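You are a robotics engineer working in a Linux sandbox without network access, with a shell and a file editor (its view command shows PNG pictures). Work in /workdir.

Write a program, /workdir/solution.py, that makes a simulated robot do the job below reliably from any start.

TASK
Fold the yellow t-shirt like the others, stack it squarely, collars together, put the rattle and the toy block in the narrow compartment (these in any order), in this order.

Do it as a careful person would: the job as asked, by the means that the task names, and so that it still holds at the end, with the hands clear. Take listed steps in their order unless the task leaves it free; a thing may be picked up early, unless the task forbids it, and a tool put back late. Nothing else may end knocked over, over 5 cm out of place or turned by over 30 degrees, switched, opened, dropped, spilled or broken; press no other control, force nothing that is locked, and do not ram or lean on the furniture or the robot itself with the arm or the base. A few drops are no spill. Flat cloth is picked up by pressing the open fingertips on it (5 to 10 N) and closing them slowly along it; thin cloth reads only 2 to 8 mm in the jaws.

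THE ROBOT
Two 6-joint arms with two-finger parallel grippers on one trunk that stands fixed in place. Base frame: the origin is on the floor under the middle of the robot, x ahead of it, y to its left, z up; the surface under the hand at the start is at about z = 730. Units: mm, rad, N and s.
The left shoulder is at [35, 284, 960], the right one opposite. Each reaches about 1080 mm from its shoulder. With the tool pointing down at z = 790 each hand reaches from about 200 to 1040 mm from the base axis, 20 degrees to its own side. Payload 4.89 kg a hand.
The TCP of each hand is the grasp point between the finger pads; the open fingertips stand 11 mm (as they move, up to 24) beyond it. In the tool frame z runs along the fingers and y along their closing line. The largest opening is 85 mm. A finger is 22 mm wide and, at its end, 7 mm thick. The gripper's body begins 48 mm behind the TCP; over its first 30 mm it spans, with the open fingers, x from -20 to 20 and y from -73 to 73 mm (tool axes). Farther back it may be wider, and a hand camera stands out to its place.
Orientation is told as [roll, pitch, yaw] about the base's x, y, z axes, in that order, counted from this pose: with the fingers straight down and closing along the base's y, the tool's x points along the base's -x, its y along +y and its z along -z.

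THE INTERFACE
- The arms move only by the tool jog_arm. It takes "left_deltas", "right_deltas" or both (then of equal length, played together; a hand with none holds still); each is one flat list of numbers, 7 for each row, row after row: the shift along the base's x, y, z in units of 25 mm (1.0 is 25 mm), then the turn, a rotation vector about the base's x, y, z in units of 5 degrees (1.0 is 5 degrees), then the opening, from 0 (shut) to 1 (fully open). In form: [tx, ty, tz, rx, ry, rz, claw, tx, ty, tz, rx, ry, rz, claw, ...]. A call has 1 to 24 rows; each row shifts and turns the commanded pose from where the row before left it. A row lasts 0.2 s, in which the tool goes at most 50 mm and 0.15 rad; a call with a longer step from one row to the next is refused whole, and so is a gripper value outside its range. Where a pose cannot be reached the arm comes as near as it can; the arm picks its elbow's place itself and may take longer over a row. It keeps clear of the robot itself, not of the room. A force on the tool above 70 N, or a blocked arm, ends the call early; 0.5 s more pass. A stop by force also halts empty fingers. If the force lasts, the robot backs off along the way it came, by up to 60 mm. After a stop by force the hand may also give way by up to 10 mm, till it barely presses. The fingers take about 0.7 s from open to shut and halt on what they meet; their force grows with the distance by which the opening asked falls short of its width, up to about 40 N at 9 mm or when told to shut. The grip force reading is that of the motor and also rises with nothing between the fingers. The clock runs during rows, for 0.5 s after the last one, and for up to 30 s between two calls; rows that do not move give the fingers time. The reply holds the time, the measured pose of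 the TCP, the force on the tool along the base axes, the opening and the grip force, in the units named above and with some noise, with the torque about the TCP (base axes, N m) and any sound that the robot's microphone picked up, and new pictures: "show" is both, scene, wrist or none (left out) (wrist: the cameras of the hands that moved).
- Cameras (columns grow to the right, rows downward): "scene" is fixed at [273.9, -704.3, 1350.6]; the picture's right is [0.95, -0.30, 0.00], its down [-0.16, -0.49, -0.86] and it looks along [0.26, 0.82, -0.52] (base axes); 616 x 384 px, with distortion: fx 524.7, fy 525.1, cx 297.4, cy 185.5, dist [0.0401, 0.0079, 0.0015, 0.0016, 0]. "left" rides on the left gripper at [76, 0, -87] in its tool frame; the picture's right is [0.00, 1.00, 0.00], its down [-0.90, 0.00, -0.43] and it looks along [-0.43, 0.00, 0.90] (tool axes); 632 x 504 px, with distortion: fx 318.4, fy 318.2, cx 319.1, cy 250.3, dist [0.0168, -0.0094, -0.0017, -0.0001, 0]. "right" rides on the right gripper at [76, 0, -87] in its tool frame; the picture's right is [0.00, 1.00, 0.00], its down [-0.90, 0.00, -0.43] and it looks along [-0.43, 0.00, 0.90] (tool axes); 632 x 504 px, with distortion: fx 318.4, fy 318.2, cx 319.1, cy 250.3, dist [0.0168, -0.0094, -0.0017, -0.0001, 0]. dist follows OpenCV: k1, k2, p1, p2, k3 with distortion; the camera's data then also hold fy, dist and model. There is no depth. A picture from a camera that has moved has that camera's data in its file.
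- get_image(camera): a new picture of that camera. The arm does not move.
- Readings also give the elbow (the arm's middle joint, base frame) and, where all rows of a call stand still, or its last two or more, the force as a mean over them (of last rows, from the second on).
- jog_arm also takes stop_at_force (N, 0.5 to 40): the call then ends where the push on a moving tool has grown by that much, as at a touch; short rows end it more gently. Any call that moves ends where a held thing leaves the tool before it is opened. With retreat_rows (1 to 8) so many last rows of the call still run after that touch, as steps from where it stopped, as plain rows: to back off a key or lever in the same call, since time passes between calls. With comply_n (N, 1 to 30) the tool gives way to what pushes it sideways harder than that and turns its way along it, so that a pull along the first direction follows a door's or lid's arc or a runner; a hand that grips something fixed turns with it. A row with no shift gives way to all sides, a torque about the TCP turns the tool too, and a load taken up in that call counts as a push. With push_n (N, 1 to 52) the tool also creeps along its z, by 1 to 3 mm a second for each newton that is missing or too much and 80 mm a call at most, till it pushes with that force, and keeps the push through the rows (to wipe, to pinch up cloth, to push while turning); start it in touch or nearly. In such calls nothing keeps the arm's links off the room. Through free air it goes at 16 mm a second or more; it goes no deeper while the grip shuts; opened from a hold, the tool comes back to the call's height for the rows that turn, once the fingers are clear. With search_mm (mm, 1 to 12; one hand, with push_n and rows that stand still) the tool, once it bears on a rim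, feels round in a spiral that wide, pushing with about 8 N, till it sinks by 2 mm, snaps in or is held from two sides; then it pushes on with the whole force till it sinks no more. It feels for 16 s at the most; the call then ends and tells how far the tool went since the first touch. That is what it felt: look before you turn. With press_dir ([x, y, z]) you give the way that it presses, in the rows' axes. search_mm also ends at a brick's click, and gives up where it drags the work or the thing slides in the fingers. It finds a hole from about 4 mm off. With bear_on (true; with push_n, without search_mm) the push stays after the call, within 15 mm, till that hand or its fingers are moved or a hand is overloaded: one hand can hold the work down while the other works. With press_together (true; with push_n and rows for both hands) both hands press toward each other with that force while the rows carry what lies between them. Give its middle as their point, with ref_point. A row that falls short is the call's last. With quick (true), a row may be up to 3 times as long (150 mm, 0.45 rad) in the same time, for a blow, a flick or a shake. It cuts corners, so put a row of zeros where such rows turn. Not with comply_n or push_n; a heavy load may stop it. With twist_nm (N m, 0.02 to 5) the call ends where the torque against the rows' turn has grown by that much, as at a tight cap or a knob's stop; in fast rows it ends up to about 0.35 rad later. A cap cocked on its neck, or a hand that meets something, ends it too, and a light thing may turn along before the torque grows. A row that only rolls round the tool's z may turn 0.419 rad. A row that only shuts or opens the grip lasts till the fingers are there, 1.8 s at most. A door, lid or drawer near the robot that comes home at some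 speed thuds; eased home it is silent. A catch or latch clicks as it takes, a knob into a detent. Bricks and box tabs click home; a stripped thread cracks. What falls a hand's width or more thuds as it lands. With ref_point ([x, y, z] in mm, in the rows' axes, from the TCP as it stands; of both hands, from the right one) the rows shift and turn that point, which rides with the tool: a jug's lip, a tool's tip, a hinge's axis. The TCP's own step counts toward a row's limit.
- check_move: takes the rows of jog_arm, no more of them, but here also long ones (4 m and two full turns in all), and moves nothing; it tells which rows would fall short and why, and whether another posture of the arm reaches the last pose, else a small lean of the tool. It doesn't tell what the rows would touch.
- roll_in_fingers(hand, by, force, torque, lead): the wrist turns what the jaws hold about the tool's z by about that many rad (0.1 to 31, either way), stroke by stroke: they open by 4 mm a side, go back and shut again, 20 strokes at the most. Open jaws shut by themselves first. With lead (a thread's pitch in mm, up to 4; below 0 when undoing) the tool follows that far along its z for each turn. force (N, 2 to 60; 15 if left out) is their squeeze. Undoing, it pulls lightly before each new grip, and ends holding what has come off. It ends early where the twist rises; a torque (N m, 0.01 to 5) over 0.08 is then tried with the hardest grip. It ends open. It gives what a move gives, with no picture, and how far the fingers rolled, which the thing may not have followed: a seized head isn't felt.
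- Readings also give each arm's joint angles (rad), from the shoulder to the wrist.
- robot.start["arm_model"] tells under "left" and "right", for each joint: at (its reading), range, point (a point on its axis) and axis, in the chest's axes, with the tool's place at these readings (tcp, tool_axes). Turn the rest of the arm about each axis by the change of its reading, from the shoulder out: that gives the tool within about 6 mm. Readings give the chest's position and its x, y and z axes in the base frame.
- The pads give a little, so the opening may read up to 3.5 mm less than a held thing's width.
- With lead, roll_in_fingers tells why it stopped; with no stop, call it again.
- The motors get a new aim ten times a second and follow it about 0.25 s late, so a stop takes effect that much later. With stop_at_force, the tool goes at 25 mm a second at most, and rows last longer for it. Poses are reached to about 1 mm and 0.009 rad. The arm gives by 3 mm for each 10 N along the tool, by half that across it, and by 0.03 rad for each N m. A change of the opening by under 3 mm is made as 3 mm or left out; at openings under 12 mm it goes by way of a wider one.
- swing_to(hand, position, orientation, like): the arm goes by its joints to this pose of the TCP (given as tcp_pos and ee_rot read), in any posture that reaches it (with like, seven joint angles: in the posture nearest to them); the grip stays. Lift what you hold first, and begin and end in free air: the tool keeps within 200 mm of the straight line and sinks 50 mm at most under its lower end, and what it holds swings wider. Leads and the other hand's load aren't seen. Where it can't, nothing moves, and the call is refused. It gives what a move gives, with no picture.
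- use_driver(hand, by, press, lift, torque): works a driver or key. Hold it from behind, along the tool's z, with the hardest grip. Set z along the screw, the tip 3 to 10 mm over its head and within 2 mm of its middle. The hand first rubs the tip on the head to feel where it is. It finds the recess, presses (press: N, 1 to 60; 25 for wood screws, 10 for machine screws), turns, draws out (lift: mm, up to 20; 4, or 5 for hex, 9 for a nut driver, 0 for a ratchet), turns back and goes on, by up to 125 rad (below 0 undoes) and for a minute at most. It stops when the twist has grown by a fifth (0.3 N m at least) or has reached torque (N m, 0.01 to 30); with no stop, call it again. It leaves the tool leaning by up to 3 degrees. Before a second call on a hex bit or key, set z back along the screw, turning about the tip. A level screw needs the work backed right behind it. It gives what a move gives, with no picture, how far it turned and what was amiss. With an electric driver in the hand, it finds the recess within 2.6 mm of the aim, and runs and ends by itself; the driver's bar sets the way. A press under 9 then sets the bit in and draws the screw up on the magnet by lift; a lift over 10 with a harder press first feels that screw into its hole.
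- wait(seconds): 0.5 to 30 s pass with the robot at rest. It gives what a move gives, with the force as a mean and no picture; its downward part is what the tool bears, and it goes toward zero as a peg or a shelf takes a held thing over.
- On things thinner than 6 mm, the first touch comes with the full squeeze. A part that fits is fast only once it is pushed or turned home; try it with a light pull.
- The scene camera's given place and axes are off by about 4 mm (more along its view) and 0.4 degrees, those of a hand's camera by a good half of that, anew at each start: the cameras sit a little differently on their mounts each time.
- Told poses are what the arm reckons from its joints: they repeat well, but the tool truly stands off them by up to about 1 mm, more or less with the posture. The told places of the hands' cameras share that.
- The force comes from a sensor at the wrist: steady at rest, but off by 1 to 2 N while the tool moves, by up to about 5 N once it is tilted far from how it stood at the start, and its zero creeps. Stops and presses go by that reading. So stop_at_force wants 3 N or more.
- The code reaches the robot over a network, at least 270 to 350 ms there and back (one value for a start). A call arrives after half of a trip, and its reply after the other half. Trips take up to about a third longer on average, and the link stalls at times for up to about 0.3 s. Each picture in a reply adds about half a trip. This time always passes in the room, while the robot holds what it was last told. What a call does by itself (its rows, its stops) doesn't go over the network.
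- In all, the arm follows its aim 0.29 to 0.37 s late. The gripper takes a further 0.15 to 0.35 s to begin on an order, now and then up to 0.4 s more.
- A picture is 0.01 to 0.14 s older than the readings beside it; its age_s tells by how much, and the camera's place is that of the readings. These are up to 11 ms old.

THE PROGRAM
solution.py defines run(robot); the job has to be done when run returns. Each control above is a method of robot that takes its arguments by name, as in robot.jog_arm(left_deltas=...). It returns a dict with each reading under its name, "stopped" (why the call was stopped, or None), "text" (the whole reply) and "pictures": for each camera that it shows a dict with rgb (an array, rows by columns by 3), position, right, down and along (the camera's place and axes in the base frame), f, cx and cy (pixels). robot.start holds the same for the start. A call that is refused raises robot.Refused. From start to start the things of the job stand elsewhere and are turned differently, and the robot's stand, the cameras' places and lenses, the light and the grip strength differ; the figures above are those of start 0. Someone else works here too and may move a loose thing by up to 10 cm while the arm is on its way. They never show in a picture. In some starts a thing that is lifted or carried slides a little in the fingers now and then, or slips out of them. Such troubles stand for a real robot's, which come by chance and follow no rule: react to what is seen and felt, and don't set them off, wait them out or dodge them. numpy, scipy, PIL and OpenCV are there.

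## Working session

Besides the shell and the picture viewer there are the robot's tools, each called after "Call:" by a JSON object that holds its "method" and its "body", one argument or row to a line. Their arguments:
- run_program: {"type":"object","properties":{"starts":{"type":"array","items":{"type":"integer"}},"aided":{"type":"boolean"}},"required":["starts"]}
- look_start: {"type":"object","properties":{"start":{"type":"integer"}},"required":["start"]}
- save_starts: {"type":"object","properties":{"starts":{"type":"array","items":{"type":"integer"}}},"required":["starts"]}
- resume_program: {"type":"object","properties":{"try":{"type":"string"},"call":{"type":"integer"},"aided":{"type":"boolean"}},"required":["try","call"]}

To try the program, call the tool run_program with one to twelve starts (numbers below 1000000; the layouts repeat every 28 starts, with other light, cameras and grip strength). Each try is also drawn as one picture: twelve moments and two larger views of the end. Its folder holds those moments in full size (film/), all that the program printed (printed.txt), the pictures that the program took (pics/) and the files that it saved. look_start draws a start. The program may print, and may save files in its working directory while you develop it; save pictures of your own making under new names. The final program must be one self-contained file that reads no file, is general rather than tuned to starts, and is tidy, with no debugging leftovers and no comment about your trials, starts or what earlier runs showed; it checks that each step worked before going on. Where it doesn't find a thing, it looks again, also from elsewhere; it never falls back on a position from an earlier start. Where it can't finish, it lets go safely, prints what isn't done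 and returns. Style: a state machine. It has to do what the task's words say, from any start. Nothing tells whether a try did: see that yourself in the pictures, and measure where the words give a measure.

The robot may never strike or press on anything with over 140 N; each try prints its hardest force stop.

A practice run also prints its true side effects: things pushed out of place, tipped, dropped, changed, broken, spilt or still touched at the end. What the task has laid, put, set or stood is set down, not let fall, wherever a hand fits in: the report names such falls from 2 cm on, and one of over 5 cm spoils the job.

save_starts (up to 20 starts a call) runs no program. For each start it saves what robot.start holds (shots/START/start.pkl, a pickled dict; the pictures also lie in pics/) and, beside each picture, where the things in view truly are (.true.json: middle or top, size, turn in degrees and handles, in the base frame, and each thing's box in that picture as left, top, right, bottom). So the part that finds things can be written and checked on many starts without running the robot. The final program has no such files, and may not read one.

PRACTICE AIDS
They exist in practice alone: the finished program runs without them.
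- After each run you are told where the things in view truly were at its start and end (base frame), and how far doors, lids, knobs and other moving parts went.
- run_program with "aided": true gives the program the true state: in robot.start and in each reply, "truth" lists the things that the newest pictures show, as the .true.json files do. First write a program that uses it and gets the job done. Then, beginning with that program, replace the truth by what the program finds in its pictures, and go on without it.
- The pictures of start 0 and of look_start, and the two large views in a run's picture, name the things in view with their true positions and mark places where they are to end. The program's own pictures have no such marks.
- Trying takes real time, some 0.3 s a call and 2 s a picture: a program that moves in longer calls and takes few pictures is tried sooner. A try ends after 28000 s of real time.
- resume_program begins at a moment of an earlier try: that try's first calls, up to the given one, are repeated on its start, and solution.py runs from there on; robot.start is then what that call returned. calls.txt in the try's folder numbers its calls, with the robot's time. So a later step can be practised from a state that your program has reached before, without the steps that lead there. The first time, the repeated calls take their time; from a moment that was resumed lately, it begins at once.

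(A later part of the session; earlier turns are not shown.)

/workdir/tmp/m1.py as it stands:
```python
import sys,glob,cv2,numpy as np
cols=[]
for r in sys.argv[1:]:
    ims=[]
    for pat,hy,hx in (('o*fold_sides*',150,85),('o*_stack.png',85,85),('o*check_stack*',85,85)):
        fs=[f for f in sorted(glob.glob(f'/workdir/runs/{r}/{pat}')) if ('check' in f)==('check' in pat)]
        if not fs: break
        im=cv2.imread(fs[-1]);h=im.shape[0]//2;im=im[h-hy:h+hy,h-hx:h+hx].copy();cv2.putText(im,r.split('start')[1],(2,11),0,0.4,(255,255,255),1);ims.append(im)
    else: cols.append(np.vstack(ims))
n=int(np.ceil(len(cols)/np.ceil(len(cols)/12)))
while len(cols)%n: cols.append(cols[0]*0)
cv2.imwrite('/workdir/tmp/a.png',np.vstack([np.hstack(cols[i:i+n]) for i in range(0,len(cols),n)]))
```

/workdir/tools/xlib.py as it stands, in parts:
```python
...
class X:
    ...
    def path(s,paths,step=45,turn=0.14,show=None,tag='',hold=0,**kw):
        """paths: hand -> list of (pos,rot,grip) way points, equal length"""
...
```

Call:
{"method": "run_program", "body": {
  "starts": [492,493,496,498,483,495,497,503,500,489,477,484]
}}

```text
start 492: the program ran to its end; ended at 477 s after 162 calls; force stops 0; side effects: none; picture: runs/042_start492/film.png
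truly, at the start (base frame, mm): baby t-shirt middle [323.0, -119.0, 753.0], its own corners (two of the hem, then the upper outer ends) [[378.0, -69.0, 765.0], [361.0, -220.0, 732.0], [225.0, -121.0, 731.0], [363.0, -48.0, 757.0]], the middle of its top edge [376.0, -58.0, 732.0], 26% lying open; rattle middle [626.0, 160.0, 748.0], turned -4.0 degrees; narrow compartment top [621.0, -19.0, 735.0], turned -98.0 degrees; toy block middle [581.0, 311.0, 750.0], turned -66.0 degrees; folded baby t-shirt middle [601.0, -180.0, 765.0], turned -97.0 degrees; folded baby t-shirt middle [598.0, -182.0, 745.0], turned -99.0 degrees; gift tray middle [606.0, -128.0, 743.0], turned -98.0 degrees
truly, at the end (base frame, mm): baby t-shirt middle [588.0, -179.0, 788.0], its own corners (two of the hem, then the upper outer ends) [[647.0, -125.0, 779.0], [654.0, -211.0, 783.0], [605.0, -144.0, 795.0], [613.0, -221.0, 787.0]], the middle of its top edge [687.0, -194.0, 777.0], 30% lying open; rattle middle [667.0, -29.0, 753.0], turned 82.0 degrees; narrow compartment top [622.0, -21.0, 735.0], turned -97.0 degrees; toy block middle [556.0, -16.0, 755.0], turned -97.0 degrees; napkin middle [313.0, 598.0, 748.0], its own corners [[339.0, 619.0, 731.0], [376.0, 553.0, 769.0], [311.0, 561.0, 781.0], [296.0, 687.0, 731.0]], 15% lying open; boxwood sprig middle [543.0, 740.0, 798.0], turned -90.0 degrees; billy button flower middle [490.0, 773.0, 769.0], turned -90.0 degrees; pink spray rose middle [545.0, 803.0, 801.0], turned -90.0 degrees; walnut block middle [385.0, 808.0, 745.0], turned -90.0 degrees; tealight holder middle [270.0, 850.0, 741.0], turned -90.0 degrees; stem vase middle [490.0, 838.0, 770.0], turned -90.0 degrees; table number middle [545.0, 868.0, 788.0], turned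 -90.0 degrees; stem rack middle [515.0, 808.0, 745.0], turned -90.0 degrees; square plate middle [550.0, 590.0, 738.0], turned -90.0 degrees; folded baby t-shirt middle [604.0, -182.0, 765.0], turned -96.0 degrees; folded baby t-shirt middle [601.0, -184.0, 745.0], turned -99.0 degrees
The job is done.

start 493: the program ran to its end; ended at 682 s after 223 calls; force stops 0; side effects: none; picture: runs/042_start493/film.png
truly, at the start (base frame, mm): baby t-shirt middle [316.0, -68.0, 753.0], its own corners (two of the hem, then the upper outer ends) [[365.0, -13.0, 765.0], [365.0, -164.0, 732.0], [219.0, -82.0, 731.0], [348.0, 7.0, 757.0]], the middle of its top edge [362.0, -2.0, 732.0], 25% lying open; rattle middle [690.0, 245.0, 748.0], turned -8.0 degrees; narrow compartment top [647.0, -20.0, 735.0], turned -111.0 degrees; toy block middle [679.0, 383.0, 750.0], turned 26.0 degrees; folded baby t-shirt middle [593.0, -172.0, 765.0], turned -109.0 degrees; folded baby t-shirt middle [590.0, -174.0, 745.0], turned -112.0 degrees; gift tray middle [608.0, -123.0, 743.0], turned -111.0 degrees; square plate middle [550.0, 590.0, 738.0], turned -90.0 degrees; leaflet middle [779.0, 690.0, 863.0], turned -90.0 degrees; boxwood sprig middle [543.0, 740.0, 798.0], turned -90.0 degrees
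truly, at the end (base frame, mm): baby t-shirt middle [330.0, 209.0, 741.0], its own corners (two of the hem, then the upper outer ends) [[346.0, 40.0, 740.0], [334.0, 66.0, 745.0], [274.0, 265.0, 731.0], [433.0, 207.0, 737.0]], the middle of its top edge [325.0, 353.0, 733.0], 53% lying open; rattle middle [690.0, 245.0, 748.0], turned -8.0 degrees; narrow compartment top [647.0, -20.0, 735.0], turned -111.0 degrees; toy block middle [679.0, 383.0, 750.0], turned 26.0 degrees; folded baby t-shirt middle [593.0, -172.0, 765.0], turned -109.0 degrees; folded baby t-shirt middle [590.0, -174.0, 745.0], turned -112.0 degrees
!! CHECK_STACK the folded shirt has the wrong size
!! TRAIL the shirt can't be dragged out from here
!! TRAIL the shirt can't be dragged out from here
!! TRAIL the shirt can't be dragged out from here
!! TRAIL the shirt can't be dragged out from here
!! HANG there is no free way for a hand

start 496: the program ran to its end; ended at 542 s after 194 calls; force stops 0; side effects: none; picture: runs/042_start496/film.png
truly, at the start (base frame, mm): baby t-shirt middle [313.0, -121.0, 753.0], its own corners (two of the hem, then the upper outer ends) [[352.0, -58.0, 765.0], [379.0, -207.0, 732.0], [221.0, -152.0, 731.0], [331.0, -42.0, 757.0]], the middle of its top edge [347.0, -48.0, 732.0], 25% lying open; rattle middle [703.0, 18.0, 748.0], turned 0.0 degrees; narrow compartment top [547.0, -100.0, 735.0], turned -89.0 degrees; toy block middle [807.0, 0.0, 750.0], turned 165.0 degrees; folded baby t-shirt middle [553.0, -262.0, 765.0], turned -88.0 degrees; folded baby t-shirt middle [549.0, -258.0, 745.0], turned -91.0 degrees; gift tray middle [549.0, -210.0, 743.0], turned -89.0 degrees
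truly, at the end (base frame, mm): baby t-shirt middle [547.0, -258.0, 787.0], its own corners (two of the hem, then the upper outer ends) [[619.0, -209.0, 779.0], [616.0, -308.0, 777.0], [564.0, -239.0, 794.0], [578.0, -305.0, 793.0]], the middle of its top edge [638.0, -253.0, 777.0], 30% lying open; rattle middle [593.0, -95.0, 753.0], turned 91.0 degrees; narrow compartment top [546.0, -99.0, 735.0], turned -88.0 degrees; toy block middle [481.0, -102.0, 755.0], turned 91.0 degrees; walnut block middle [385.0, 708.0, 745.0], turned -90.0 degrees; folded baby t-shirt middle [554.0, -260.0, 765.0], turned -87.0 degrees; napkin middle [313.0, 498.0, 748.0], its own corners [[339.0, 519.0, 731.0], [376.0, 453.0, 769.0], [311.0, 461.0, 781.0], [296.0, 587.0, 731.0]], 15% lying open; folded baby t-shirt middle [552.0, -257.0, 745.0], turned -89.0 degrees; gift tray middle [550.0, -209.0, 743.0], turned -88.0 degrees; square plate middle [550.0, 490.0, 738.0], turned -90.0 degrees
!! PUT_TOYS the toy block was missed
The job is done.

start 498: the program ran to its end; ended at 457 s after 153 calls; force stops 0; side effects: none; picture: runs/042_start498/film.png
truly, at the start (base frame, mm): baby t-shirt middle [340.0, -156.0, 753.0], its own corners (two of the hem, then the upper outer ends) [[390.0, -102.0, 765.0], [388.0, -253.0, 732.0], [243.0, -168.0, 731.0], [373.0, -82.0, 757.0]], the middle of its top edge [387.0, -91.0, 732.0], 25% lying open; rattle middle [573.0, 106.0, 748.0], turned -14.0 degrees; narrow compartment top [558.0, -56.0, 735.0], turned -92.0 degrees; toy block middle [803.0, 82.0, 750.0], turned -178.0 degrees; folded baby t-shirt middle [555.0, -217.0, 765.0], turned -91.0 degrees; folded baby t-shirt middle [551.0, -216.0,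 745.0], turned -93.0 degrees; gift tray middle [554.0, -166.0, 743.0], turned -92.0 degrees
truly, at the end (base frame, mm): baby t-shirt middle [550.0, -216.0, 788.0], its own corners (two of the hem, then the upper outer ends) [[621.0, -155.0, 781.0], [618.0, -254.0, 783.0], [574.0, -225.0, 792.0], [565.0, -233.0, 783.0]], the middle of its top edge [641.0, -214.0, 776.0], 29% lying open; rattle middle [604.0, -59.0, 753.0], turned 88.0 degrees; narrow compartment top [558.0, -56.0, 735.0], turned -92.0 degrees; toy block middle [492.0, -60.0, 755.0], turned 89.0 degrees; boxwood sprig middle [543.0, 740.0, 798.0], turned -90.0 degrees; billy button flower middle [490.0, 773.0, 769.0], turned -90.0 degrees; pink spray rose middle [545.0, 803.0, 801.0], turned -90.0 degrees; stem vase middle [490.0, 838.0, 770.0], turned -90.0 degrees; folded baby t-shirt middle [555.0, -217.0, 765.0], turned -91.0 degrees; table number middle [545.0, 868.0, 788.0], turned -90.0 degrees; stem rack middle [515.0, 808.0, 745.0], turned -90.0 degrees; folded baby t-shirt middle [551.0, -216.0, 745.0], turned -93.0 degrees; square plate middle [550.0, 590.0, 738.0], turned -90.0 degrees; gift tray middle [554.0, -166.0, 743.0], turned -92.0 degrees
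!! PUT_TOYS the toy has slipped from the fingers
The job is done.

start 483: the program ran to its end; ended at 485 s after 173 calls; force stops 0; side effects: none; picture: runs/042_start483/film.png
truly, at the start (base frame, mm): baby t-shirt middle [408.0, 216.0, 753.0], its own corners (two of the hem, then the upper outer ends) [[452.0, 276.0, 765.0], [466.0, 125.0, 732.0], [313.0, 194.0, 731.0], [433.0, 294.0, 757.0]], the middle of its top edge [448.0, 286.0, 732.0], 25% lying open; rattle middle [677.0, 362.0, 748.0], turned -4.0 degrees; narrow compartment top [705.0, 217.0, 735.0], turned -88.0 degrees; toy block middle [895.0, 264.0, 750.0], turned 92.0 degrees; folded baby t-shirt middle [713.0, 55.0, 765.0], turned -87.0 degrees; folded baby t-shirt middle [710.0, 59.0, 745.0], turned -90.0 degrees; gift tray middle [709.0, 107.0, 743.0], turned -88.0 degrees; napkin middle [414.0, 898.0, 748.0], its own corners [[439.0, 919.0, 731.0], [476.0, 853.0, 769.0], [411.0, 861.0, 781.0], [396.0, 987.0, 731.0]], 15% lying open; square plate middle [650.0, 890.0, 738.0], turned -90.0 degrees
truly, at the end (base frame, mm): baby t-shirt middle [695.0, 57.0, 788.0], its own corners (two of the hem, then the upper outer ends) [[762.0, 94.0, 779.0], [761.0, 22.0, 784.0], [720.0, 89.0, 797.0], [719.0, 11.0, 793.0]], the middle of its top edge [777.0, 71.0, 778.0], 26% lying open; rattle middle [752.0, 217.0, 753.0], turned 92.0 degrees; narrow compartment top [706.0, 216.0, 735.0], turned -87.0 degrees; toy block middle [638.0, 210.0, 755.0], turned 3.0 degrees
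The job is done.

start 495: the program ran to its end; ended at 555 s after 191 calls; force stops 0; side effects: none; picture: runs/042_start495/film.png
truly, at the start (base frame, mm): baby t-shirt middle [620.0, -177.0, 753.0], its own corners (two of the hem, then the upper outer ends) [[683.0, -139.0, 765.0], [638.0, -284.0, 732.0], [524.0, -161.0, 731.0], [673.0, -115.0, 757.0]], the middle of its top edge [684.0, -128.0, 732.0], 25% lying open; rattle middle [866.0, 21.0, 748.0], turned 0.0 degrees; narrow compartment top [894.0, -198.0, 735.0], turned -79.0 degrees; toy block middle [1074.0, 181.0, 750.0], turned 163.0 degrees; tealight holder middle [570.0, 700.0, 741.0], turned -90.0 degrees; folded baby t-shirt middle [926.0, -356.0, 765.0], turned -78.0 degrees; napkin middle [613.0, 448.0, 748.0], its own corners [[639.0, 469.0, 731.0], [676.0, 403.0, 769.0], [611.0, 411.0, 781.0], [596.0, 537.0, 731.0]], 15% lying open; folded baby t-shirt middle [923.0, -348.0, 745.0], turned -81.0 degrees; gift tray middle [914.0, -306.0, 743.0], turned -79.0 degrees
truly, at the end (base frame, mm): baby t-shirt middle [914.0, -363.0, 787.0], its own corners (two of the hem, then the upper outer ends) [[985.0, -323.0, 780.0], [994.0, -411.0, 783.0], [929.0, -342.0, 789.0], [950.0, -410.0, 792.0]], the middle of its top edge [1002.0, -336.0, 777.0], 28% lying open; rattle middle [938.0, -195.0, 753.0], turned -95.0 degrees; narrow compartment top [889.0, -198.0, 735.0], turned -80.0 degrees; toy block middle [825.0, -214.0, 755.0], turned 100.0 degrees
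The job is done.

start 497: the program ran to its end; ended at 457 s after 157 calls; force stops 0; side effects: none; picture: runs/042_start497/film.png
truly, at the start (base frame, mm): baby t-shirt middle [516.0, -337.0, 753.0], its own corners (two of the hem, then the upper outer ends) [[565.0, -281.0, 765.0], [567.0, -433.0, 732.0], [420.0, -352.0, 731.0], [548.0, -262.0, 757.0]], the middle of its top edge [562.0, -270.0, 732.0], 25% lying open; rattle middle [804.0, 62.0, 748.0], turned -26.0 degrees; narrow compartment top [758.0, -215.0, 735.0], turned -77.0 degrees; toy block middle [940.0, 146.0, 750.0], turned 131.0 degrees; folded baby t-shirt middle [797.0, -372.0, 765.0], turned -76.0 degrees; gift tray middle [783.0, -322.0, 743.0], turned -77.0 degrees; folded baby t-shirt middle [794.0, -364.0, 745.0], turned -78.0 degrees; tealight holder middle [470.0, 650.0, 741.0], turned -90.0 degrees; walnut block middle [585.0, 608.0, 745.0], turned -90.0 degrees; napkin middle [513.0, 398.0, 748.0], its own corners [[539.0, 419.0, 731.0], [576.0, 353.0, 769.0], [511.0, 361.0, 781.0], [496.0, 487.0, 731.0]], 15% lying open; billy button flower middle [690.0, 573.0, 769.0], turned -90.0 degrees; pink spray rose middle [745.0, 603.0, 801.0], turned -90.0 degrees; boxwood sprig middle [743.0, 540.0, 798.0], turned -90.0 degrees; stem vase middle [690.0, 638.0, 770.0], turned -90.0 degrees
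truly, at the end (base frame, mm): baby t-shirt middle [790.0, -376.0, 789.0], its own corners (two of the hem, then the upper outer ends) [[838.0, -346.0, 778.0], [859.0, -410.0, 778.0], [817.0, -327.0, 796.0], [818.0, -409.0, 787.0]], the middle of its top edge [881.0, -348.0, 777.0], 27% lying open; rattle middle [810.0, -208.0, 753.0], turned -91.0 degrees; narrow compartment top [758.0, -215.0, 735.0], turned -77.0 degrees; toy block middle [697.0, -232.0, 755.0], turned 103.0 degrees; walnut block middle [585.0, 608.0, 745.0], turned -90.0 degrees
The job is done.

start 503: the program ran to its end; ended at 442 s after 155 calls; force stops 0; side effects: none; picture: runs/042_start503/film.png
truly, at the start (base frame, mm): baby t-shirt middle [411.0, 226.0, 753.0], its own corners (two of the hem, then the upper outer ends) [[465.0, 277.0, 765.0], [451.0, 126.0, 732.0], [313.0, 222.0, 731.0], [450.0, 298.0, 757.0]], the middle of its top edge [463.0, 288.0, 732.0], 25% lying open; rattle middle [708.0, 533.0, 748.0], turned -30.0 degrees; narrow compartment top [722.0, 319.0, 735.0], turned -104.0 degrees; toy block middle [807.0, 583.0, 750.0], turned 111.0 degrees; folded baby t-shirt middle [687.0, 162.0, 765.0], turned -103.0 degrees; folded baby t-shirt middle [683.0, 158.0, 745.0], turned -105.0 degrees; gift tray middle [696.0, 213.0, 743.0], turned -104.0 degrees
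truly, at the end (base frame, mm): baby t-shirt middle [685.0, 166.0, 788.0], its own corners (two of the hem, then the upper outer ends) [[754.0, 198.0, 778.0], [738.0, 121.0, 782.0], [730.0, 203.0, 793.0], [699.0, 106.0, 791.0]], the middle of its top edge [783.0, 158.0, 776.0], 28% lying open; rattle middle [772.0, 309.0, 753.0], turned 77.0 degrees; narrow compartment top [723.0, 320.0, 735.0], turned -102.0 degrees; toy block middle [662.0, 332.0, 755.0], turned 78.0 degrees; napkin middle [414.0, 898.0, 748.0], its own corners [[439.0, 919.0, 731.0], [476.0, 853.0, 769.0], [411.0, 861.0, 781.0], [396.0, 987.0, 731.0]], 15% lying open
The job is done.

start 500: the program ran to its end; ended at 414 s after 147 calls; force stops 0; side effects: none; picture: runs/042_start500/film.png
truly, at the start (base frame, mm): baby t-shirt middle [405.0, -134.0, 753.0], its own corners (two of the hem, then the upper outer ends) [[458.0, -83.0, 765.0], [448.0, -234.0, 732.0], [308.0, -141.0, 731.0], [442.0, -62.0, 757.0]], the middle of its top edge [456.0, -72.0, 732.0], 25% lying open; rattle middle [908.0, -41.0, 748.0], turned -11.0 degrees; narrow compartment top [659.0, -76.0, 735.0], turned -88.0 degrees; toy block middle [914.0, 68.0, 750.0], turned 15.0 degrees; folded baby t-shirt middle [666.0, -238.0, 765.0], turned -87.0 degrees; folded baby t-shirt middle [663.0, -234.0, 745.0], turned -90.0 degrees; gift tray middle [662.0, -186.0, 743.0], turned -88.0 degrees
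truly, at the end (base frame, mm): baby t-shirt middle [648.0, -231.0, 787.0], its own corners (two of the hem, then the upper outer ends) [[718.0, -204.0, 784.0], [737.0, -308.0, 786.0], [660.0, -190.0, 795.0], [672.0, -265.0, 782.0]], the middle of its top edge [734.0, -219.0, 777.0], 29% lying open; rattle middle [705.0, -72.0, 753.0], turned 90.0 degrees; narrow compartment top [659.0, -76.0, 735.0], turned -88.0 degrees; toy block middle [593.0, -77.0, 755.0], turned 1.0 degrees; napkin middle [413.0, 498.0, 748.0], its own corners [[438.0, 519.0, 731.0], [476.0, 453.0, 769.0], [411.0, 461.0, 781.0], [396.0, 587.0, 731.0]], 15% lying open; folded baby t-shirt middle [666.0, -238.0, 765.0], turned -87.0 degrees; folded baby t-shirt middle [663.0, -234.0, 745.0], turned -90.0 degrees
The job is done.

start 489: the program ran to its end; ended at 565 s after 202 calls; force stops 0; side effects: none; picture: runs/042_start489/film.png
truly, at the start (base frame, mm): baby t-shirt middle [581.0, -261.0, 753.0], its own corners (two of the hem, then the upper outer ends) [[625.0, -202.0, 765.0], [638.0, -353.0, 732.0], [486.0, -282.0, 731.0], [607.0, -184.0, 757.0]], the middle of its top edge [621.0, -191.0, 732.0], 25% lying open; rattle middle [982.0, 3.0, 748.0], turned 22.0 degrees; narrow compartment top [848.0, -159.0, 735.0], turned -91.0 degrees; toy block middle [830.0, 95.0, 750.0], turned -25.0 degrees; folded baby t-shirt middle [847.0, -321.0, 765.0], turned -90.0 degrees; folded baby t-shirt middle [844.0, -319.0, 745.0], turned -93.0 degrees; gift tray middle [846.0, -269.0, 743.0], turned -91.0 degrees; napkin middle [563.0, 448.0, 748.0], its own corners [[589.0, 469.0, 731.0], [626.0, 403.0, 769.0], [561.0, 411.0, 781.0], [546.0, 537.0, 731.0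]], 15% lying open
truly, at the end (base frame, mm): baby t-shirt middle [843.0, -324.0, 787.0], its own corners (two of the hem, then the upper outer ends) [[915.0, -288.0, 782.0], [900.0, -368.0, 781.0], [882.0, -293.0, 791.0], [873.0, -365.0, 792.0]], the middle of its top edge [939.0, -316.0, 776.0], 30% lying open; rattle middle [896.0, -163.0, 753.0], turned 85.0 degrees; narrow compartment top [850.0, -162.0, 735.0], turned -91.0 degrees; toy block middle [787.0, -163.0, 755.0], turned -91.0 degrees; napkin middle [563.0, 448.0, 748.0], its own corners [[589.0, 469.0, 731.0], [626.0, 403.0, 769.0], [561.0, 411.0, 781.0], [546.0, 537.0, 731.0]], 15% lying open
!! MAKE_ROOM the toy block was missed
The job is done.

start 477: the program ran to its end; ended at 536 s after 178 calls; force stops 0; side effects: none; picture: runs/042_start477/film.png
truly, at the start (base frame, mm): baby t-shirt middle [628.0, -180.0, 753.0], its own corners (two of the hem, then the upper outer ends) [[680.0, -128.0, 765.0], [672.0, -279.0, 732.0], [531.0, -189.0, 731.0], [664.0, -107.0, 757.0]], the middle of its top edge [678.0, -117.0, 732.0], 25% lying open; rattle middle [1045.0, 66.0, 748.0], turned -5.0 degrees; narrow compartment top [864.0, 0.0, 735.0], turned -89.0 degrees; toy block middle [849.0, 222.0, 750.0], turned 108.0 degrees; folded baby t-shirt middle [869.0, -162.0, 765.0], turned -88.0 degrees; folded baby t-shirt middle [865.0, -159.0, 745.0], turned -91.0 degrees; gift tray middle [865.0, -110.0, 743.0], turned -89.0 degrees; napkin middle [613.0, 548.0, 748.0], its own corners [[639.0, 569.0, 731.0], [676.0, 503.0, 769.0], [611.0, 511.0, 781.0], [596.0, 637.0, 731.0]], 15% lying open
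truly, at the end (base frame, mm): baby t-shirt middle [873.0, -159.0, 787.0], its own corners (two of the hem, then the upper outer ends) [[946.0, -113.0, 784.0], [936.0, -211.0, 781.0], [895.0, -155.0, 791.0], [895.0, -158.0, 782.0]], the middle of its top edge [962.0, -137.0, 774.0], 30% lying open; rattle middle [916.0, 0.0, 753.0], turned -89.0 degrees; narrow compartment top [867.0, 1.0, 735.0], turned -89.0 degrees; toy block middle [803.0, -2.0, 755.0], turned 92.0 degrees; napkin middle [613.0, 548.0, 748.0], its own corners [[639.0, 569.0, 731.0], [676.0, 503.0, 769.0], [611.0, 511.0, 781.0], [596.0, 637.0, 731.0]], 15% lying open
The job is done.

start 484: the program ran to its end; ended at 467 s after 160 calls; force stops 0; side effects: none; picture: runs/042_start484/film.png
truly, at the start (base frame, mm): baby t-shirt middle [479.0, -190.0, 753.0], its own corners (two of the hem, then the upper outer ends) [[522.0, -131.0, 765.0], [538.0, -282.0, 732.0], [384.0, -213.0, 731.0], [503.0, -113.0, 757.0]], the middle of its top edge [518.0, -120.0, 732.0], 25% lying open; rattle middle [785.0, 45.0, 748.0], turned -22.0 degrees; narrow compartment top [766.0, -117.0, 735.0], turned -101.0 degrees; toy block middle [695.0, 125.0, 750.0], turned 6.0 degrees; folded baby t-shirt middle [738.0, -276.0, 765.0], turned -100.0 degrees; folded baby t-shirt middle [735.0, -280.0, 745.0], turned -102.0 degrees; gift tray middle [745.0, -225.0, 743.0], turned -101.0 degrees; napkin middle [463.0, 448.0, 748.0], its own corners [[488.0, 469.0, 731.0], [526.0, 403.0, 769.0], [461.0, 411.0, 781.0], [446.0, 537.0, 731.0]], 15% lying open
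truly, at the end (base frame, mm): baby t-shirt middle [735.0, -276.0, 787.0], its own corners (two of the hem, then the upper outer ends) [[809.0, -258.0, 787.0], [797.0, -308.0, 781.0], [773.0, -246.0, 790.0], [751.0, -319.0, 786.0]], the middle of its top edge [828.0, -285.0, 777.0], 29% lying open; rattle middle [809.0, -127.0, 753.0], turned 79.0 degrees; narrow compartment top [768.0, -119.0, 735.0], turned -100.0 degrees; toy block middle [700.0, -110.0, 755.0], turned -10.0 degrees; napkin middle [463.0, 448.0, 748.0], its own corners [[488.0, 469.0, 731.0], [526.0, 403.0, 769.0], [461.0, 411.0, 781.0], [446.0, 537.0, 731.0]], 15% lying open
The job is done.
```

```bash
cd /workdir && grep -H RESULT runs/042*/log.txt | sed 's/runs.//;s/log.txt//'; python3 tmp/m1.py $(ls runs | grep ^042); sed -n '/== STACK/,$p' runs/042_start493/log.txt | cut -c1-220 | head -90
```

```text
042_start477/:RESULT edges [ 9. -5.  8.  0.] turn -2.5
042_start483/:RESULT edges [-11.   6. -15.   6.] turn 0.7
042_start484/:RESULT edges [-1.  3.  8. -0.] turn 0.0
042_start489/:RESULT edges [ 0. -4. 12. -1.] turn -2.6
042_start492/:RESULT edges [-11.   8.   8.  11.] turn 3.3
042_start495/:RESULT edges [ 1. -5. 10. -3.] turn -4.5
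042_start496/:RESULT edges [-1.  4.  6. 12.] turn 0.8
042_start497/:RESULT edges [ 0.  4.  8. -3.] turn -2.7
042_start498/:RESULT edges [ 1.  1. 11.  7.] turn 0.2
042_start500/:RESULT edges [-10.  -4.  -5.  11.] turn -3.1
042_start503/:RESULT edges [-1. 13.  8.  1.] turn 1.7
== STACK call 77 t=231 real 816
    outline [306. 231.] area 24959 pic 12
    squared  (F(301 230 4) 181.0 151.4)
    plan left [373 294 764 y-86 l0] [373 294 790 y-86 l0] [289 289 900 y-86 l0] [269 287 990 y-86 l3] [700 -142 999 y-108 l0] [700 -142 956 y-108 l0] [623 -118 891 y-108 l0] [573 -101 843 y-108 l0] [542 -91 812 y-108 l0]
    plan right [383 175 764 y94 l10] [383 175 790 y94 l10] [298 170 900 y94 l10] [278 168 990 y94 l10] [663 -256 999 y72 l10] [663 -256 956 y72 l10] [587 -231 891 y72 l10] [537 -215 843 y72 l10] [505 -205 812 y72 l10]
    pinch left[374 294 761 y-86 l0] w6.5 right[383 176 760 y94 l10] w6.5
    carry left[267 288 988 y-87 l3] w5.3 right[278 168 987 y94 l10] w5.9
    carry left[700 -142 998 y-108 l0] w5.3 right[663 -256 999 y72 l10] w5.9
    carry left[542 -91 813 y-108 l0] w5.3 right[506 -205 813 y72 l10] w5.9
    tray F(608 -122 -20) pile F(590 -172 -18) toys {'rattle': F(690 242 263), 'toy block': F(680 381 27)} edges [ 188.  883. -316.] {'trail': F(320 -4 0), 'spread': F(524 248 -10), 'flat': F(212 236 0)}
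== SMOOTH call 92 t=278 real 1134
    plan left [590 -172 847 y-18 l0] [623 -233 847 y-18 l0] [623 -233 810 y-18 l0] [623 -233 847 y-18 l0] [637 -187 847 y-18 l0] [637 -187 810 y-18 l0] [637 -187 847 y-18 l0] [652 -141 847 y-18 l0] [652 -141 810 y-18 l0]
== CHECK_STACK call 99 t=307 real 1216
    outline [ 591. -168.] area 27999 pic 15
    squared  (F(593 -170 160) 201.6 154.6)
  !! Setback the folded shirt has the wrong size | line 1585
== MAKE_ROOM call 104 t=319 real 1230
    tray F(608 -122 -21) pile F(589 -172 -18) toys {'rattle': F(691 242 263), 'toy block': F(680 381 27)} edges [ 188.  883. -316.] {'trail': F(320 -4 0), 'spread': F(524 248 -10), 'flat': F(212 236 0)}
== INSPECT call 111 t=333 real 1246
    outline [ 590. -168.] area 29113 pic 19
    shoulders  (10.1 F(612 -86 -104))
== HANG call 114 t=341 real 1254
    pinch right[605 -174 808 y45 l0] w1.6
    carry right[318 195 1198 y132 l0] w1.2
    carry right[320 -204 770 y132 l0] w1.2
== SPREAD call 120 t=364 real 1360
    outline [292. -50.] area 29414 pic 20
    plan left [240 67 760 y-164 l0]
    pinch left[240 67 757 y-164 l0] w3.7
== TRAIL call 127 t=384 real 1441
  !! Setback the shirt can't be dragged out from here | line 1471
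== INSPECT call 131 t=394 real 1482
    outline [292. -50.] area 28656 pic 21
    shoulders  (6.5 F(361 -22 -162))
== HANG call 133 t=400 real 1489
    pinch right[309 -177 758 y-33 l0] w4.0
    carry right[320 195 1197 y-48 l0] w3.7
    carry right[320 -205 770 y-48 l0] w3.7
== SPREAD call 140 t=429 real 1577
    outline [294. -60.] area 37937 pic 22
    plan left [258 79 760 y-184 l0]
    pinch left[258 79 756 y-184 l0] w3.1
== TRAIL call 148 t=449 real 1660
  !! Setback the shirt can't be dragged out from here | line 1471
== INSPECT call 152 t=457 real 1687
    outline [294. -58.] area 38104 pic 23
    shoulders  (7.9 F(196 -17 6))
== HANG call 155 t=465 real 1692
    pinch right[317 -199 756 y-19 l0] w2.8
    carry right[319 195 1198 y-48 l0] w2.8
    carry right[320 -204 771 y-48 l0] w2.8
== SPREAD call 162 t=493 real 1767
    outline [298. -57.] area 41868 pic 24
    plan left [267 88 760 y-189 l0]
    pinch left[268 88 756 y-189 l0] w3.1
== TRAIL call 170 t=514 real 1850
  !! Setback the shirt can't be dragged out from here | line 1471
== INSPECT call 174 t=523 real 1877
    outline [298. -57.] area 42545 pic 25
    shoulders  (6.2 F(392 -39 -160))
    shows_print  False
== HANG call 177 t=530 real 1882
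    shows_print  False
    pinch right[265 85 756 y-38 l0] w3.7
    carry right[319 196 1200 y132 l0] w3.1
    carry right[320 -204 770 y132 l0] w3.1
== SPREAD call 184 t=558 real 1958
    outline [321. -42.] area 35928 pic 26
    plan left [316 88 760 y10 l0]
    pinch left[316 88 760 y10 l0] w5.9
== TRAIL call 191 t=578 real 2050
    carry left[318 -204 1198 y48 l1] w4.0
    carry left[320 195 770 y48 l0] w4.0
== SPREAD call 195 t=595 real 2118
    outline [312.  22.] area 43603 pic 27
    plan right [266 -110 760 y156 l0]
    pinch right[266 -110 756 y156 l0] w6.5
== TRAIL call 202 t=617 real 2207
  !! Setback the shirt can't be dragged out from here | line 1471
== INSPECT call 206 t=627 real 2238
    outline [316.  21.] area 44201 pic 28
    shoulders  (6.1 F(240 112 -17))
    shows_print  False
    whole  (36.0 F(310 216 -86))
== LAY_FLAT call 209 t=636 real 2244
    plan left [336 213 760 y48 l0] [390 191 1000 y48 l0] [562 357 1115 y65 l0] [562 357 1080 y65 l0] [325 357 800 y65 l3] [271 357 762 y65 l18]
    plan right [261 -26 760 y98 l0] [318 -39 1000 y98 l0] [562 115 1115 y115 l0] [562 115 1080 y115 l0] [325 115 800 y115 l0] [271 115 762 y115 l0]
    pinch left[337 212 756 y48 l1] w1.9 right[262 -26 760 y98 l1] w7.1
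    carry left[561 357 1112 y65 l1] w1.9 right[561 114 1113 y115 l0] w6.5
    carry left[272 357 762 y65 l18] w1.9 right[272 114 763 y115 l0] w6.5
```

View /workdir/tmp/a.png

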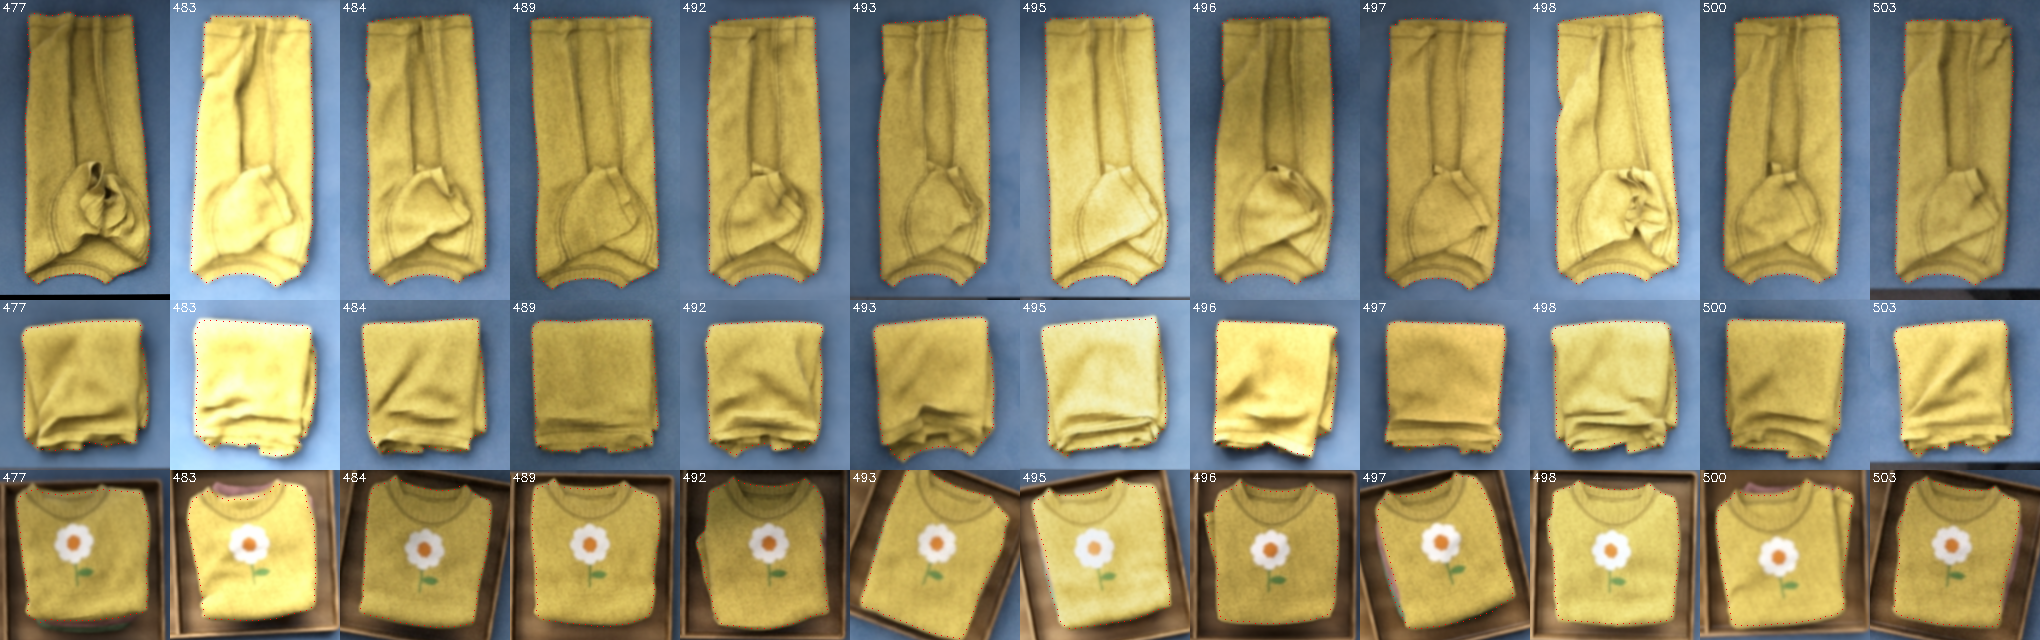

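```bash
cd /workdir && tail -16 runs/042_start493/log.txt | cut -c1-220; for s in 492 493 496 498; do grep -A3 '== MAKE_ROOM' runs/042_start$s/log.txt | grep -m1 flat | cut -c1-250; grep "^    tray" runs/042_start$s/log.txt | sed -n 2p | cut -c1-250;  grep -A2 '== FOLD_HALF' runs/042_start$s/log.txt | cut -c1-250; grep -A2 '== STACK' runs/042_start$s/log.txt | grep squared; done; for r in runs/03[89]* runs/042*; do awk '/^== /{s=$2} s=="INSPECT"&&/outline/{a=$(NF-2)} s=="INSPECT"&&/shoulders/{printf "%s:%s ", a, $2} /^== (HANG|LAY_FLAT|FOLD_SIDES)/{printf "%s ", substr($2,1,1)}' $r/log.txt; echo; done
```

```text
    outline [337. 193.] area 52776 pic 29
    shoulders  (6.3 F(388 313 -133))
    shows_print  False
== HANG call 220 t=674 real 2355
    shows_print  False
    shows_print  False
    shows_print  False
    pinch right[400 -420 1030 y0 l0] w35.3
  !! Missed there is no free way for a hand | line 1452
== INSPECT call 221 t=678 real 2358
    outline [338. 193.] area 52276 pic 30
    shoulders  (6.3 F(388 313 -133))
    shows_print  False
== HANG call 223 t=682 real 2362
stopped (dev)
end call 223 t=682 real 2362
    tray F(726 -130 0) pile F(727 -182 3) toys {'toy block': F(583 311 23), 'rattle': F(626 158 266)} edges [ 188.  879. -305.] {'trail': F(320 -5 0), 'spread': F(524 -53 0), 'flat': F(212 -29 0)}
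    tray F(726 -130 0) pile F(727 -182 3) toys {'toy block': F(583 311 23), 'rattle': F(626 158 266)} edges [ 188.  879. -305.] {'trail': F(320 -5 0), 'spread': F(524 -53 0), 'flat': F(212 -29 0)}
== FOLD_HALF call 75 t=217 real 659
    squared  (F(389 -23 1) 348.5 150.2)
    plan left [551 34 761 y-89 l0] [544 34 767 y-89 l0] [442 32 869 y-89 l0] [400 31 881 y-89 l0] [358 30 874 y-89 l0] [256 28 786 y-89 l0] [250 28 775 y-89 l0] [247 27 777 y-89 l0]
    squared  (F(308 -26 1) 172.3 151.7)
    tray F(607 -124 -21) pile F(590 -172 -18) toys {'rattle': F(690 242 263), 'toy block': F(680 381 27)} edges [ 188.  883. -316.] {'trail': F(320 -4 0), 'spread': F(524 248 -10), 'flat': F(212 236 0)}
    tray F(607 -124 -21) pile F(590 -172 -18) toys {'rattle': F(690 242 263), 'toy block': F(680 381 27)} edges [ 188.  883. -316.] {'trail': F(320 -4 0), 'spread': F(524 248 -10), 'flat': F(212 236 0)}
== FOLD_HALF call 69 t=203 real 689
    squared  (F(381 222 -0) 352.8 145.9)
    plan left [538 276 761 y-90 l0] [532 276 767 y-90 l0] [437 277 869 y-90 l0] [398 277 881 y-90 l0] [359 277 874 y-90 l0] [264 277 786 y-90 l9] [258 277 775 y-90 l12] [258 277 777 y-90 l12]
    squared  (F(301 230 4) 181.0 151.4)
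    tray F(698 -209 0) pile F(700 -261 2) toys {'rattle': F(688 45 271), 'toy block': F(806 -2 76)} edges [ 184.  883. -372.] {'trail': F(316 0 0), 'spread': F(520 -84 0), 'flat': F(220 108 0)}
    tray F(698 -209 0) pile F(700 -261 2) toys {'rattle': F(688 45 271), 'toy block': F(806 -2 76)} edges [ 184.  883. -372.] {'trail': F(316 0 0), 'spread': F(520 -84 0), 'flat': F(220 108 0)}
== FOLD_HALF call 85 t=232 real 734
    squared  (F(393 95 -2) 349.8 156.2)
    plan left [554 148 761 y-92 l0] [548 148 767 y-92 l0] [448 152 869 y-92 l0] [406 154 881 y-92 l0] [365 155 874 y-92 l0] [264 159 786 y-92 l0] [258 159 775 y-92 l0] [258 159 777 y-92 l0]
    squared  (F(308 102 -3) 171.2 157.9)
    tray F(554 -168 -2) pile F(554 -220 1) toys {'rattle': F(678 116 258), 'toy block': F(803 81 0)} edges [ 184.  875. -331.] {'trail': F(316 5 0), 'spread': F(544 245 10), 'flat': F(220 161 0)}
    tray F(554 -168 -2) pile F(554 -220 1) toys {'rattle': F(678 116 258), 'toy block': F(803 81 0)} edges [ 184.  875. -331.] {'trail': F(316 5 0), 'spread': F(544 245 10), 'flat': F(220 161 0)}
== FOLD_HALF call 77 t=225 real 761
    squared  (F(393 156 2) 349.8 160.3)
    plan left [552 215 761 y-88 l0] [546 215 767 y-88 l0] [444 212 869 y-88 l0] [403 211 881 y-88 l0] [361 210 874 y-88 l0] [259 207 786 y-88 l0] [253 207 775 y-88 l3] [249 206 777 y-88 l3]
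    squared  (F(309 153 3) 170.1 158.6)
23785:(11.2 H 68526:(4.1 L 95524:(3.8 F F 
24901:(10.9 H 73739:(4.6 L 97983:(3.1 F F 
24592:(10.7 H 70596:(4.0 L 92576:(2.8 F F 
24257:(11.5 H 71503:(4.1 L 95614:(2.4 F F 
24473:(11.6 H 69941:(3.7 L 93166:(2.3 F F 
24257:(11.6 H 72090:(4.3 L 97204:(3.0 F F 
24741:(11.0 H 71575:(3.8 L 97965:(2.7 F F 
24523:(11.1 H 72808:(4.1 L 96815:(2.7 F F 
24154:(11.4 H 73501:(4.3 L 96404:(3.0 F F 
24214:(11.8 H 68006:(4.0 L 97616:(2.4 F F 
24948:(11.0 H 73436:(4.0 L 96401:(2.3 F F 
24435:(11.5 H 70729:(4.2 L 97380:(3.1 F F 
24188:(11.2 H 72176:(4.1 L 96368:(2.5 F F 
24250:(11.2 H 65972:(4.1 L 95386:(3.2 F F 
23828:(11.8 H 69525:(4.1 L 93296:(3.1 F F 
24993:(10.8 H 71732:(3.2 L 93632:(2.4 F F 
26471:(9.9 H 70918:(3.8 L 98888:(3.3 F F 53150:(11.2 H 66917:(3.3 L 96075:(2.7 F F 
24676:(11.1 H 73516:(3.4 L 93917:(1.9 F F 
24721:(11.0 H 73719:(4.5 L 97736:(2.6 F F 48573:(11.6 H 
23771:(11.9 H 72461:(3.7 L 94336:(2.5 F F 
24415:(11.1 H 73575:(3.6 L 97056:(1.9 F F 51970:(11.5 H 
24266:(11.8 H 74869:(4.0 L 100202:(3.1 F F 
24066:(11.3 H 70139:(4.6 L 95720:(2.8 F F 
24728:(10.7 H 64942:(3.9 L 94228:(3.2 F F 
24608:(10.4 H 70994:(3.6 L 94835:(3.5 F F 
24538:(11.1 H 66310:(4.0 L 97189:(3.3 F F 
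25173:(10.6 H 71649:(4.4 L 97006:(2.3 F F 
24480:(11.1 H 74954:(4.1 L 98422:(2.8 F F 
24586:(11.4 H 67408:(4.1 L 96836:(3.8 F F 
24874:(10.9 H 65828:(3.9 L 95123:(3.4 F F 29113:(10.1 H 28656:(6.5 H 38104:(7.9 H 42545:(6.2 H 44201:(6.1 L 52776:(6.3 H 52276:(6.3 H 
24408:(11.1 H 72657:(3.9 L 95684:(3.2 F F 
23960:(11.5 H 68044:(3.5 L 96248:(3.2 F F 
25499:(10.2 H 72328:(4.2 L 96023:(3.2 F F 
24329:(11.3 H 69075:(4.0 L 95900:(3.8 F F 
24878:(11.2 H 73676:(4.3 L 97402:(3.7 F F 
24757:(10.7 H 65236:(3.4 L 95616:(3.5 F F 
```

```bash
cd /workdir && sed -n '/== FOLD_HALF/,$p' runs/039_start468/log.txt | cut -c1-150 | grep -v "plan\|carry" | head -40; python3 - <<'E'
import glob,cv2,numpy as np,os
rows=[]
for r,k in (('039_start468',5),('039_start470',5),('042_start493',10)):
    fs=sorted(glob.glob(f'/workdir/runs/{r}/o*.png'))[k:k+9]
    ims=[]
    for f in fs:
        im=cv2.resize(cv2.imread(f)[20:380,20:380],(220,220),interpolation=cv2.INTER_AREA);cv2.putText(im,r[-3:]+os.path.basename(f)[:8],(2,11),0,0.4,(255,255,255),1);ims.append(im)
    while len(ims)<9: ims.append(ims[0]*0)
    rows.append(np.hstack(ims))
cv2.imwrite('/workdir/tmp/a.png',np.vstack(rows))
E
```

```text
== FOLD_HALF call 85 t=238 real 645
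    squared  (F(391 108 0) 350.7 147.1)
  !! Setback the hands can't get there | line 1528
== INSPECT call 85 t=238 real 645
    outline [392. 109.] area 48573 pic 13
    shoulders  (11.6 F(327 25 79))
== HANG call 87 t=240 real 648
    pinch right[551 56 758 y21 l0] w4.0
== SPREAD call 93 t=263 real 736
    outline [329. -14.] area 37454 pic 14
    pinch left[301 108 758 y9 l0] w3.2
== TRAIL call 100 t=279 real 849
== SPREAD call 104 t=294 real 943
    outline [316.  38.] area 51104 pic 15
    pinch right[344 -131 757 y-12 l0] w2.8
== TRAIL call 111 t=308 real 1029
== SPREAD call 115 t=324 real 1113
    outline [327.  -6.] area 49696 pic 16
    pinch left[341 147 756 y-14 l0] w4.0
== TRAIL call 122 t=342 real 1199
== SPREAD call 126 t=357 real 1263
    outline [328.  40.] area 36052 pic 17
    pinch right[318 -107 760 y-11 l1] w2.0
== TRAIL call 133 t=372 real 1339
stopped (dev)
end call 133 t=372 real 1339
```

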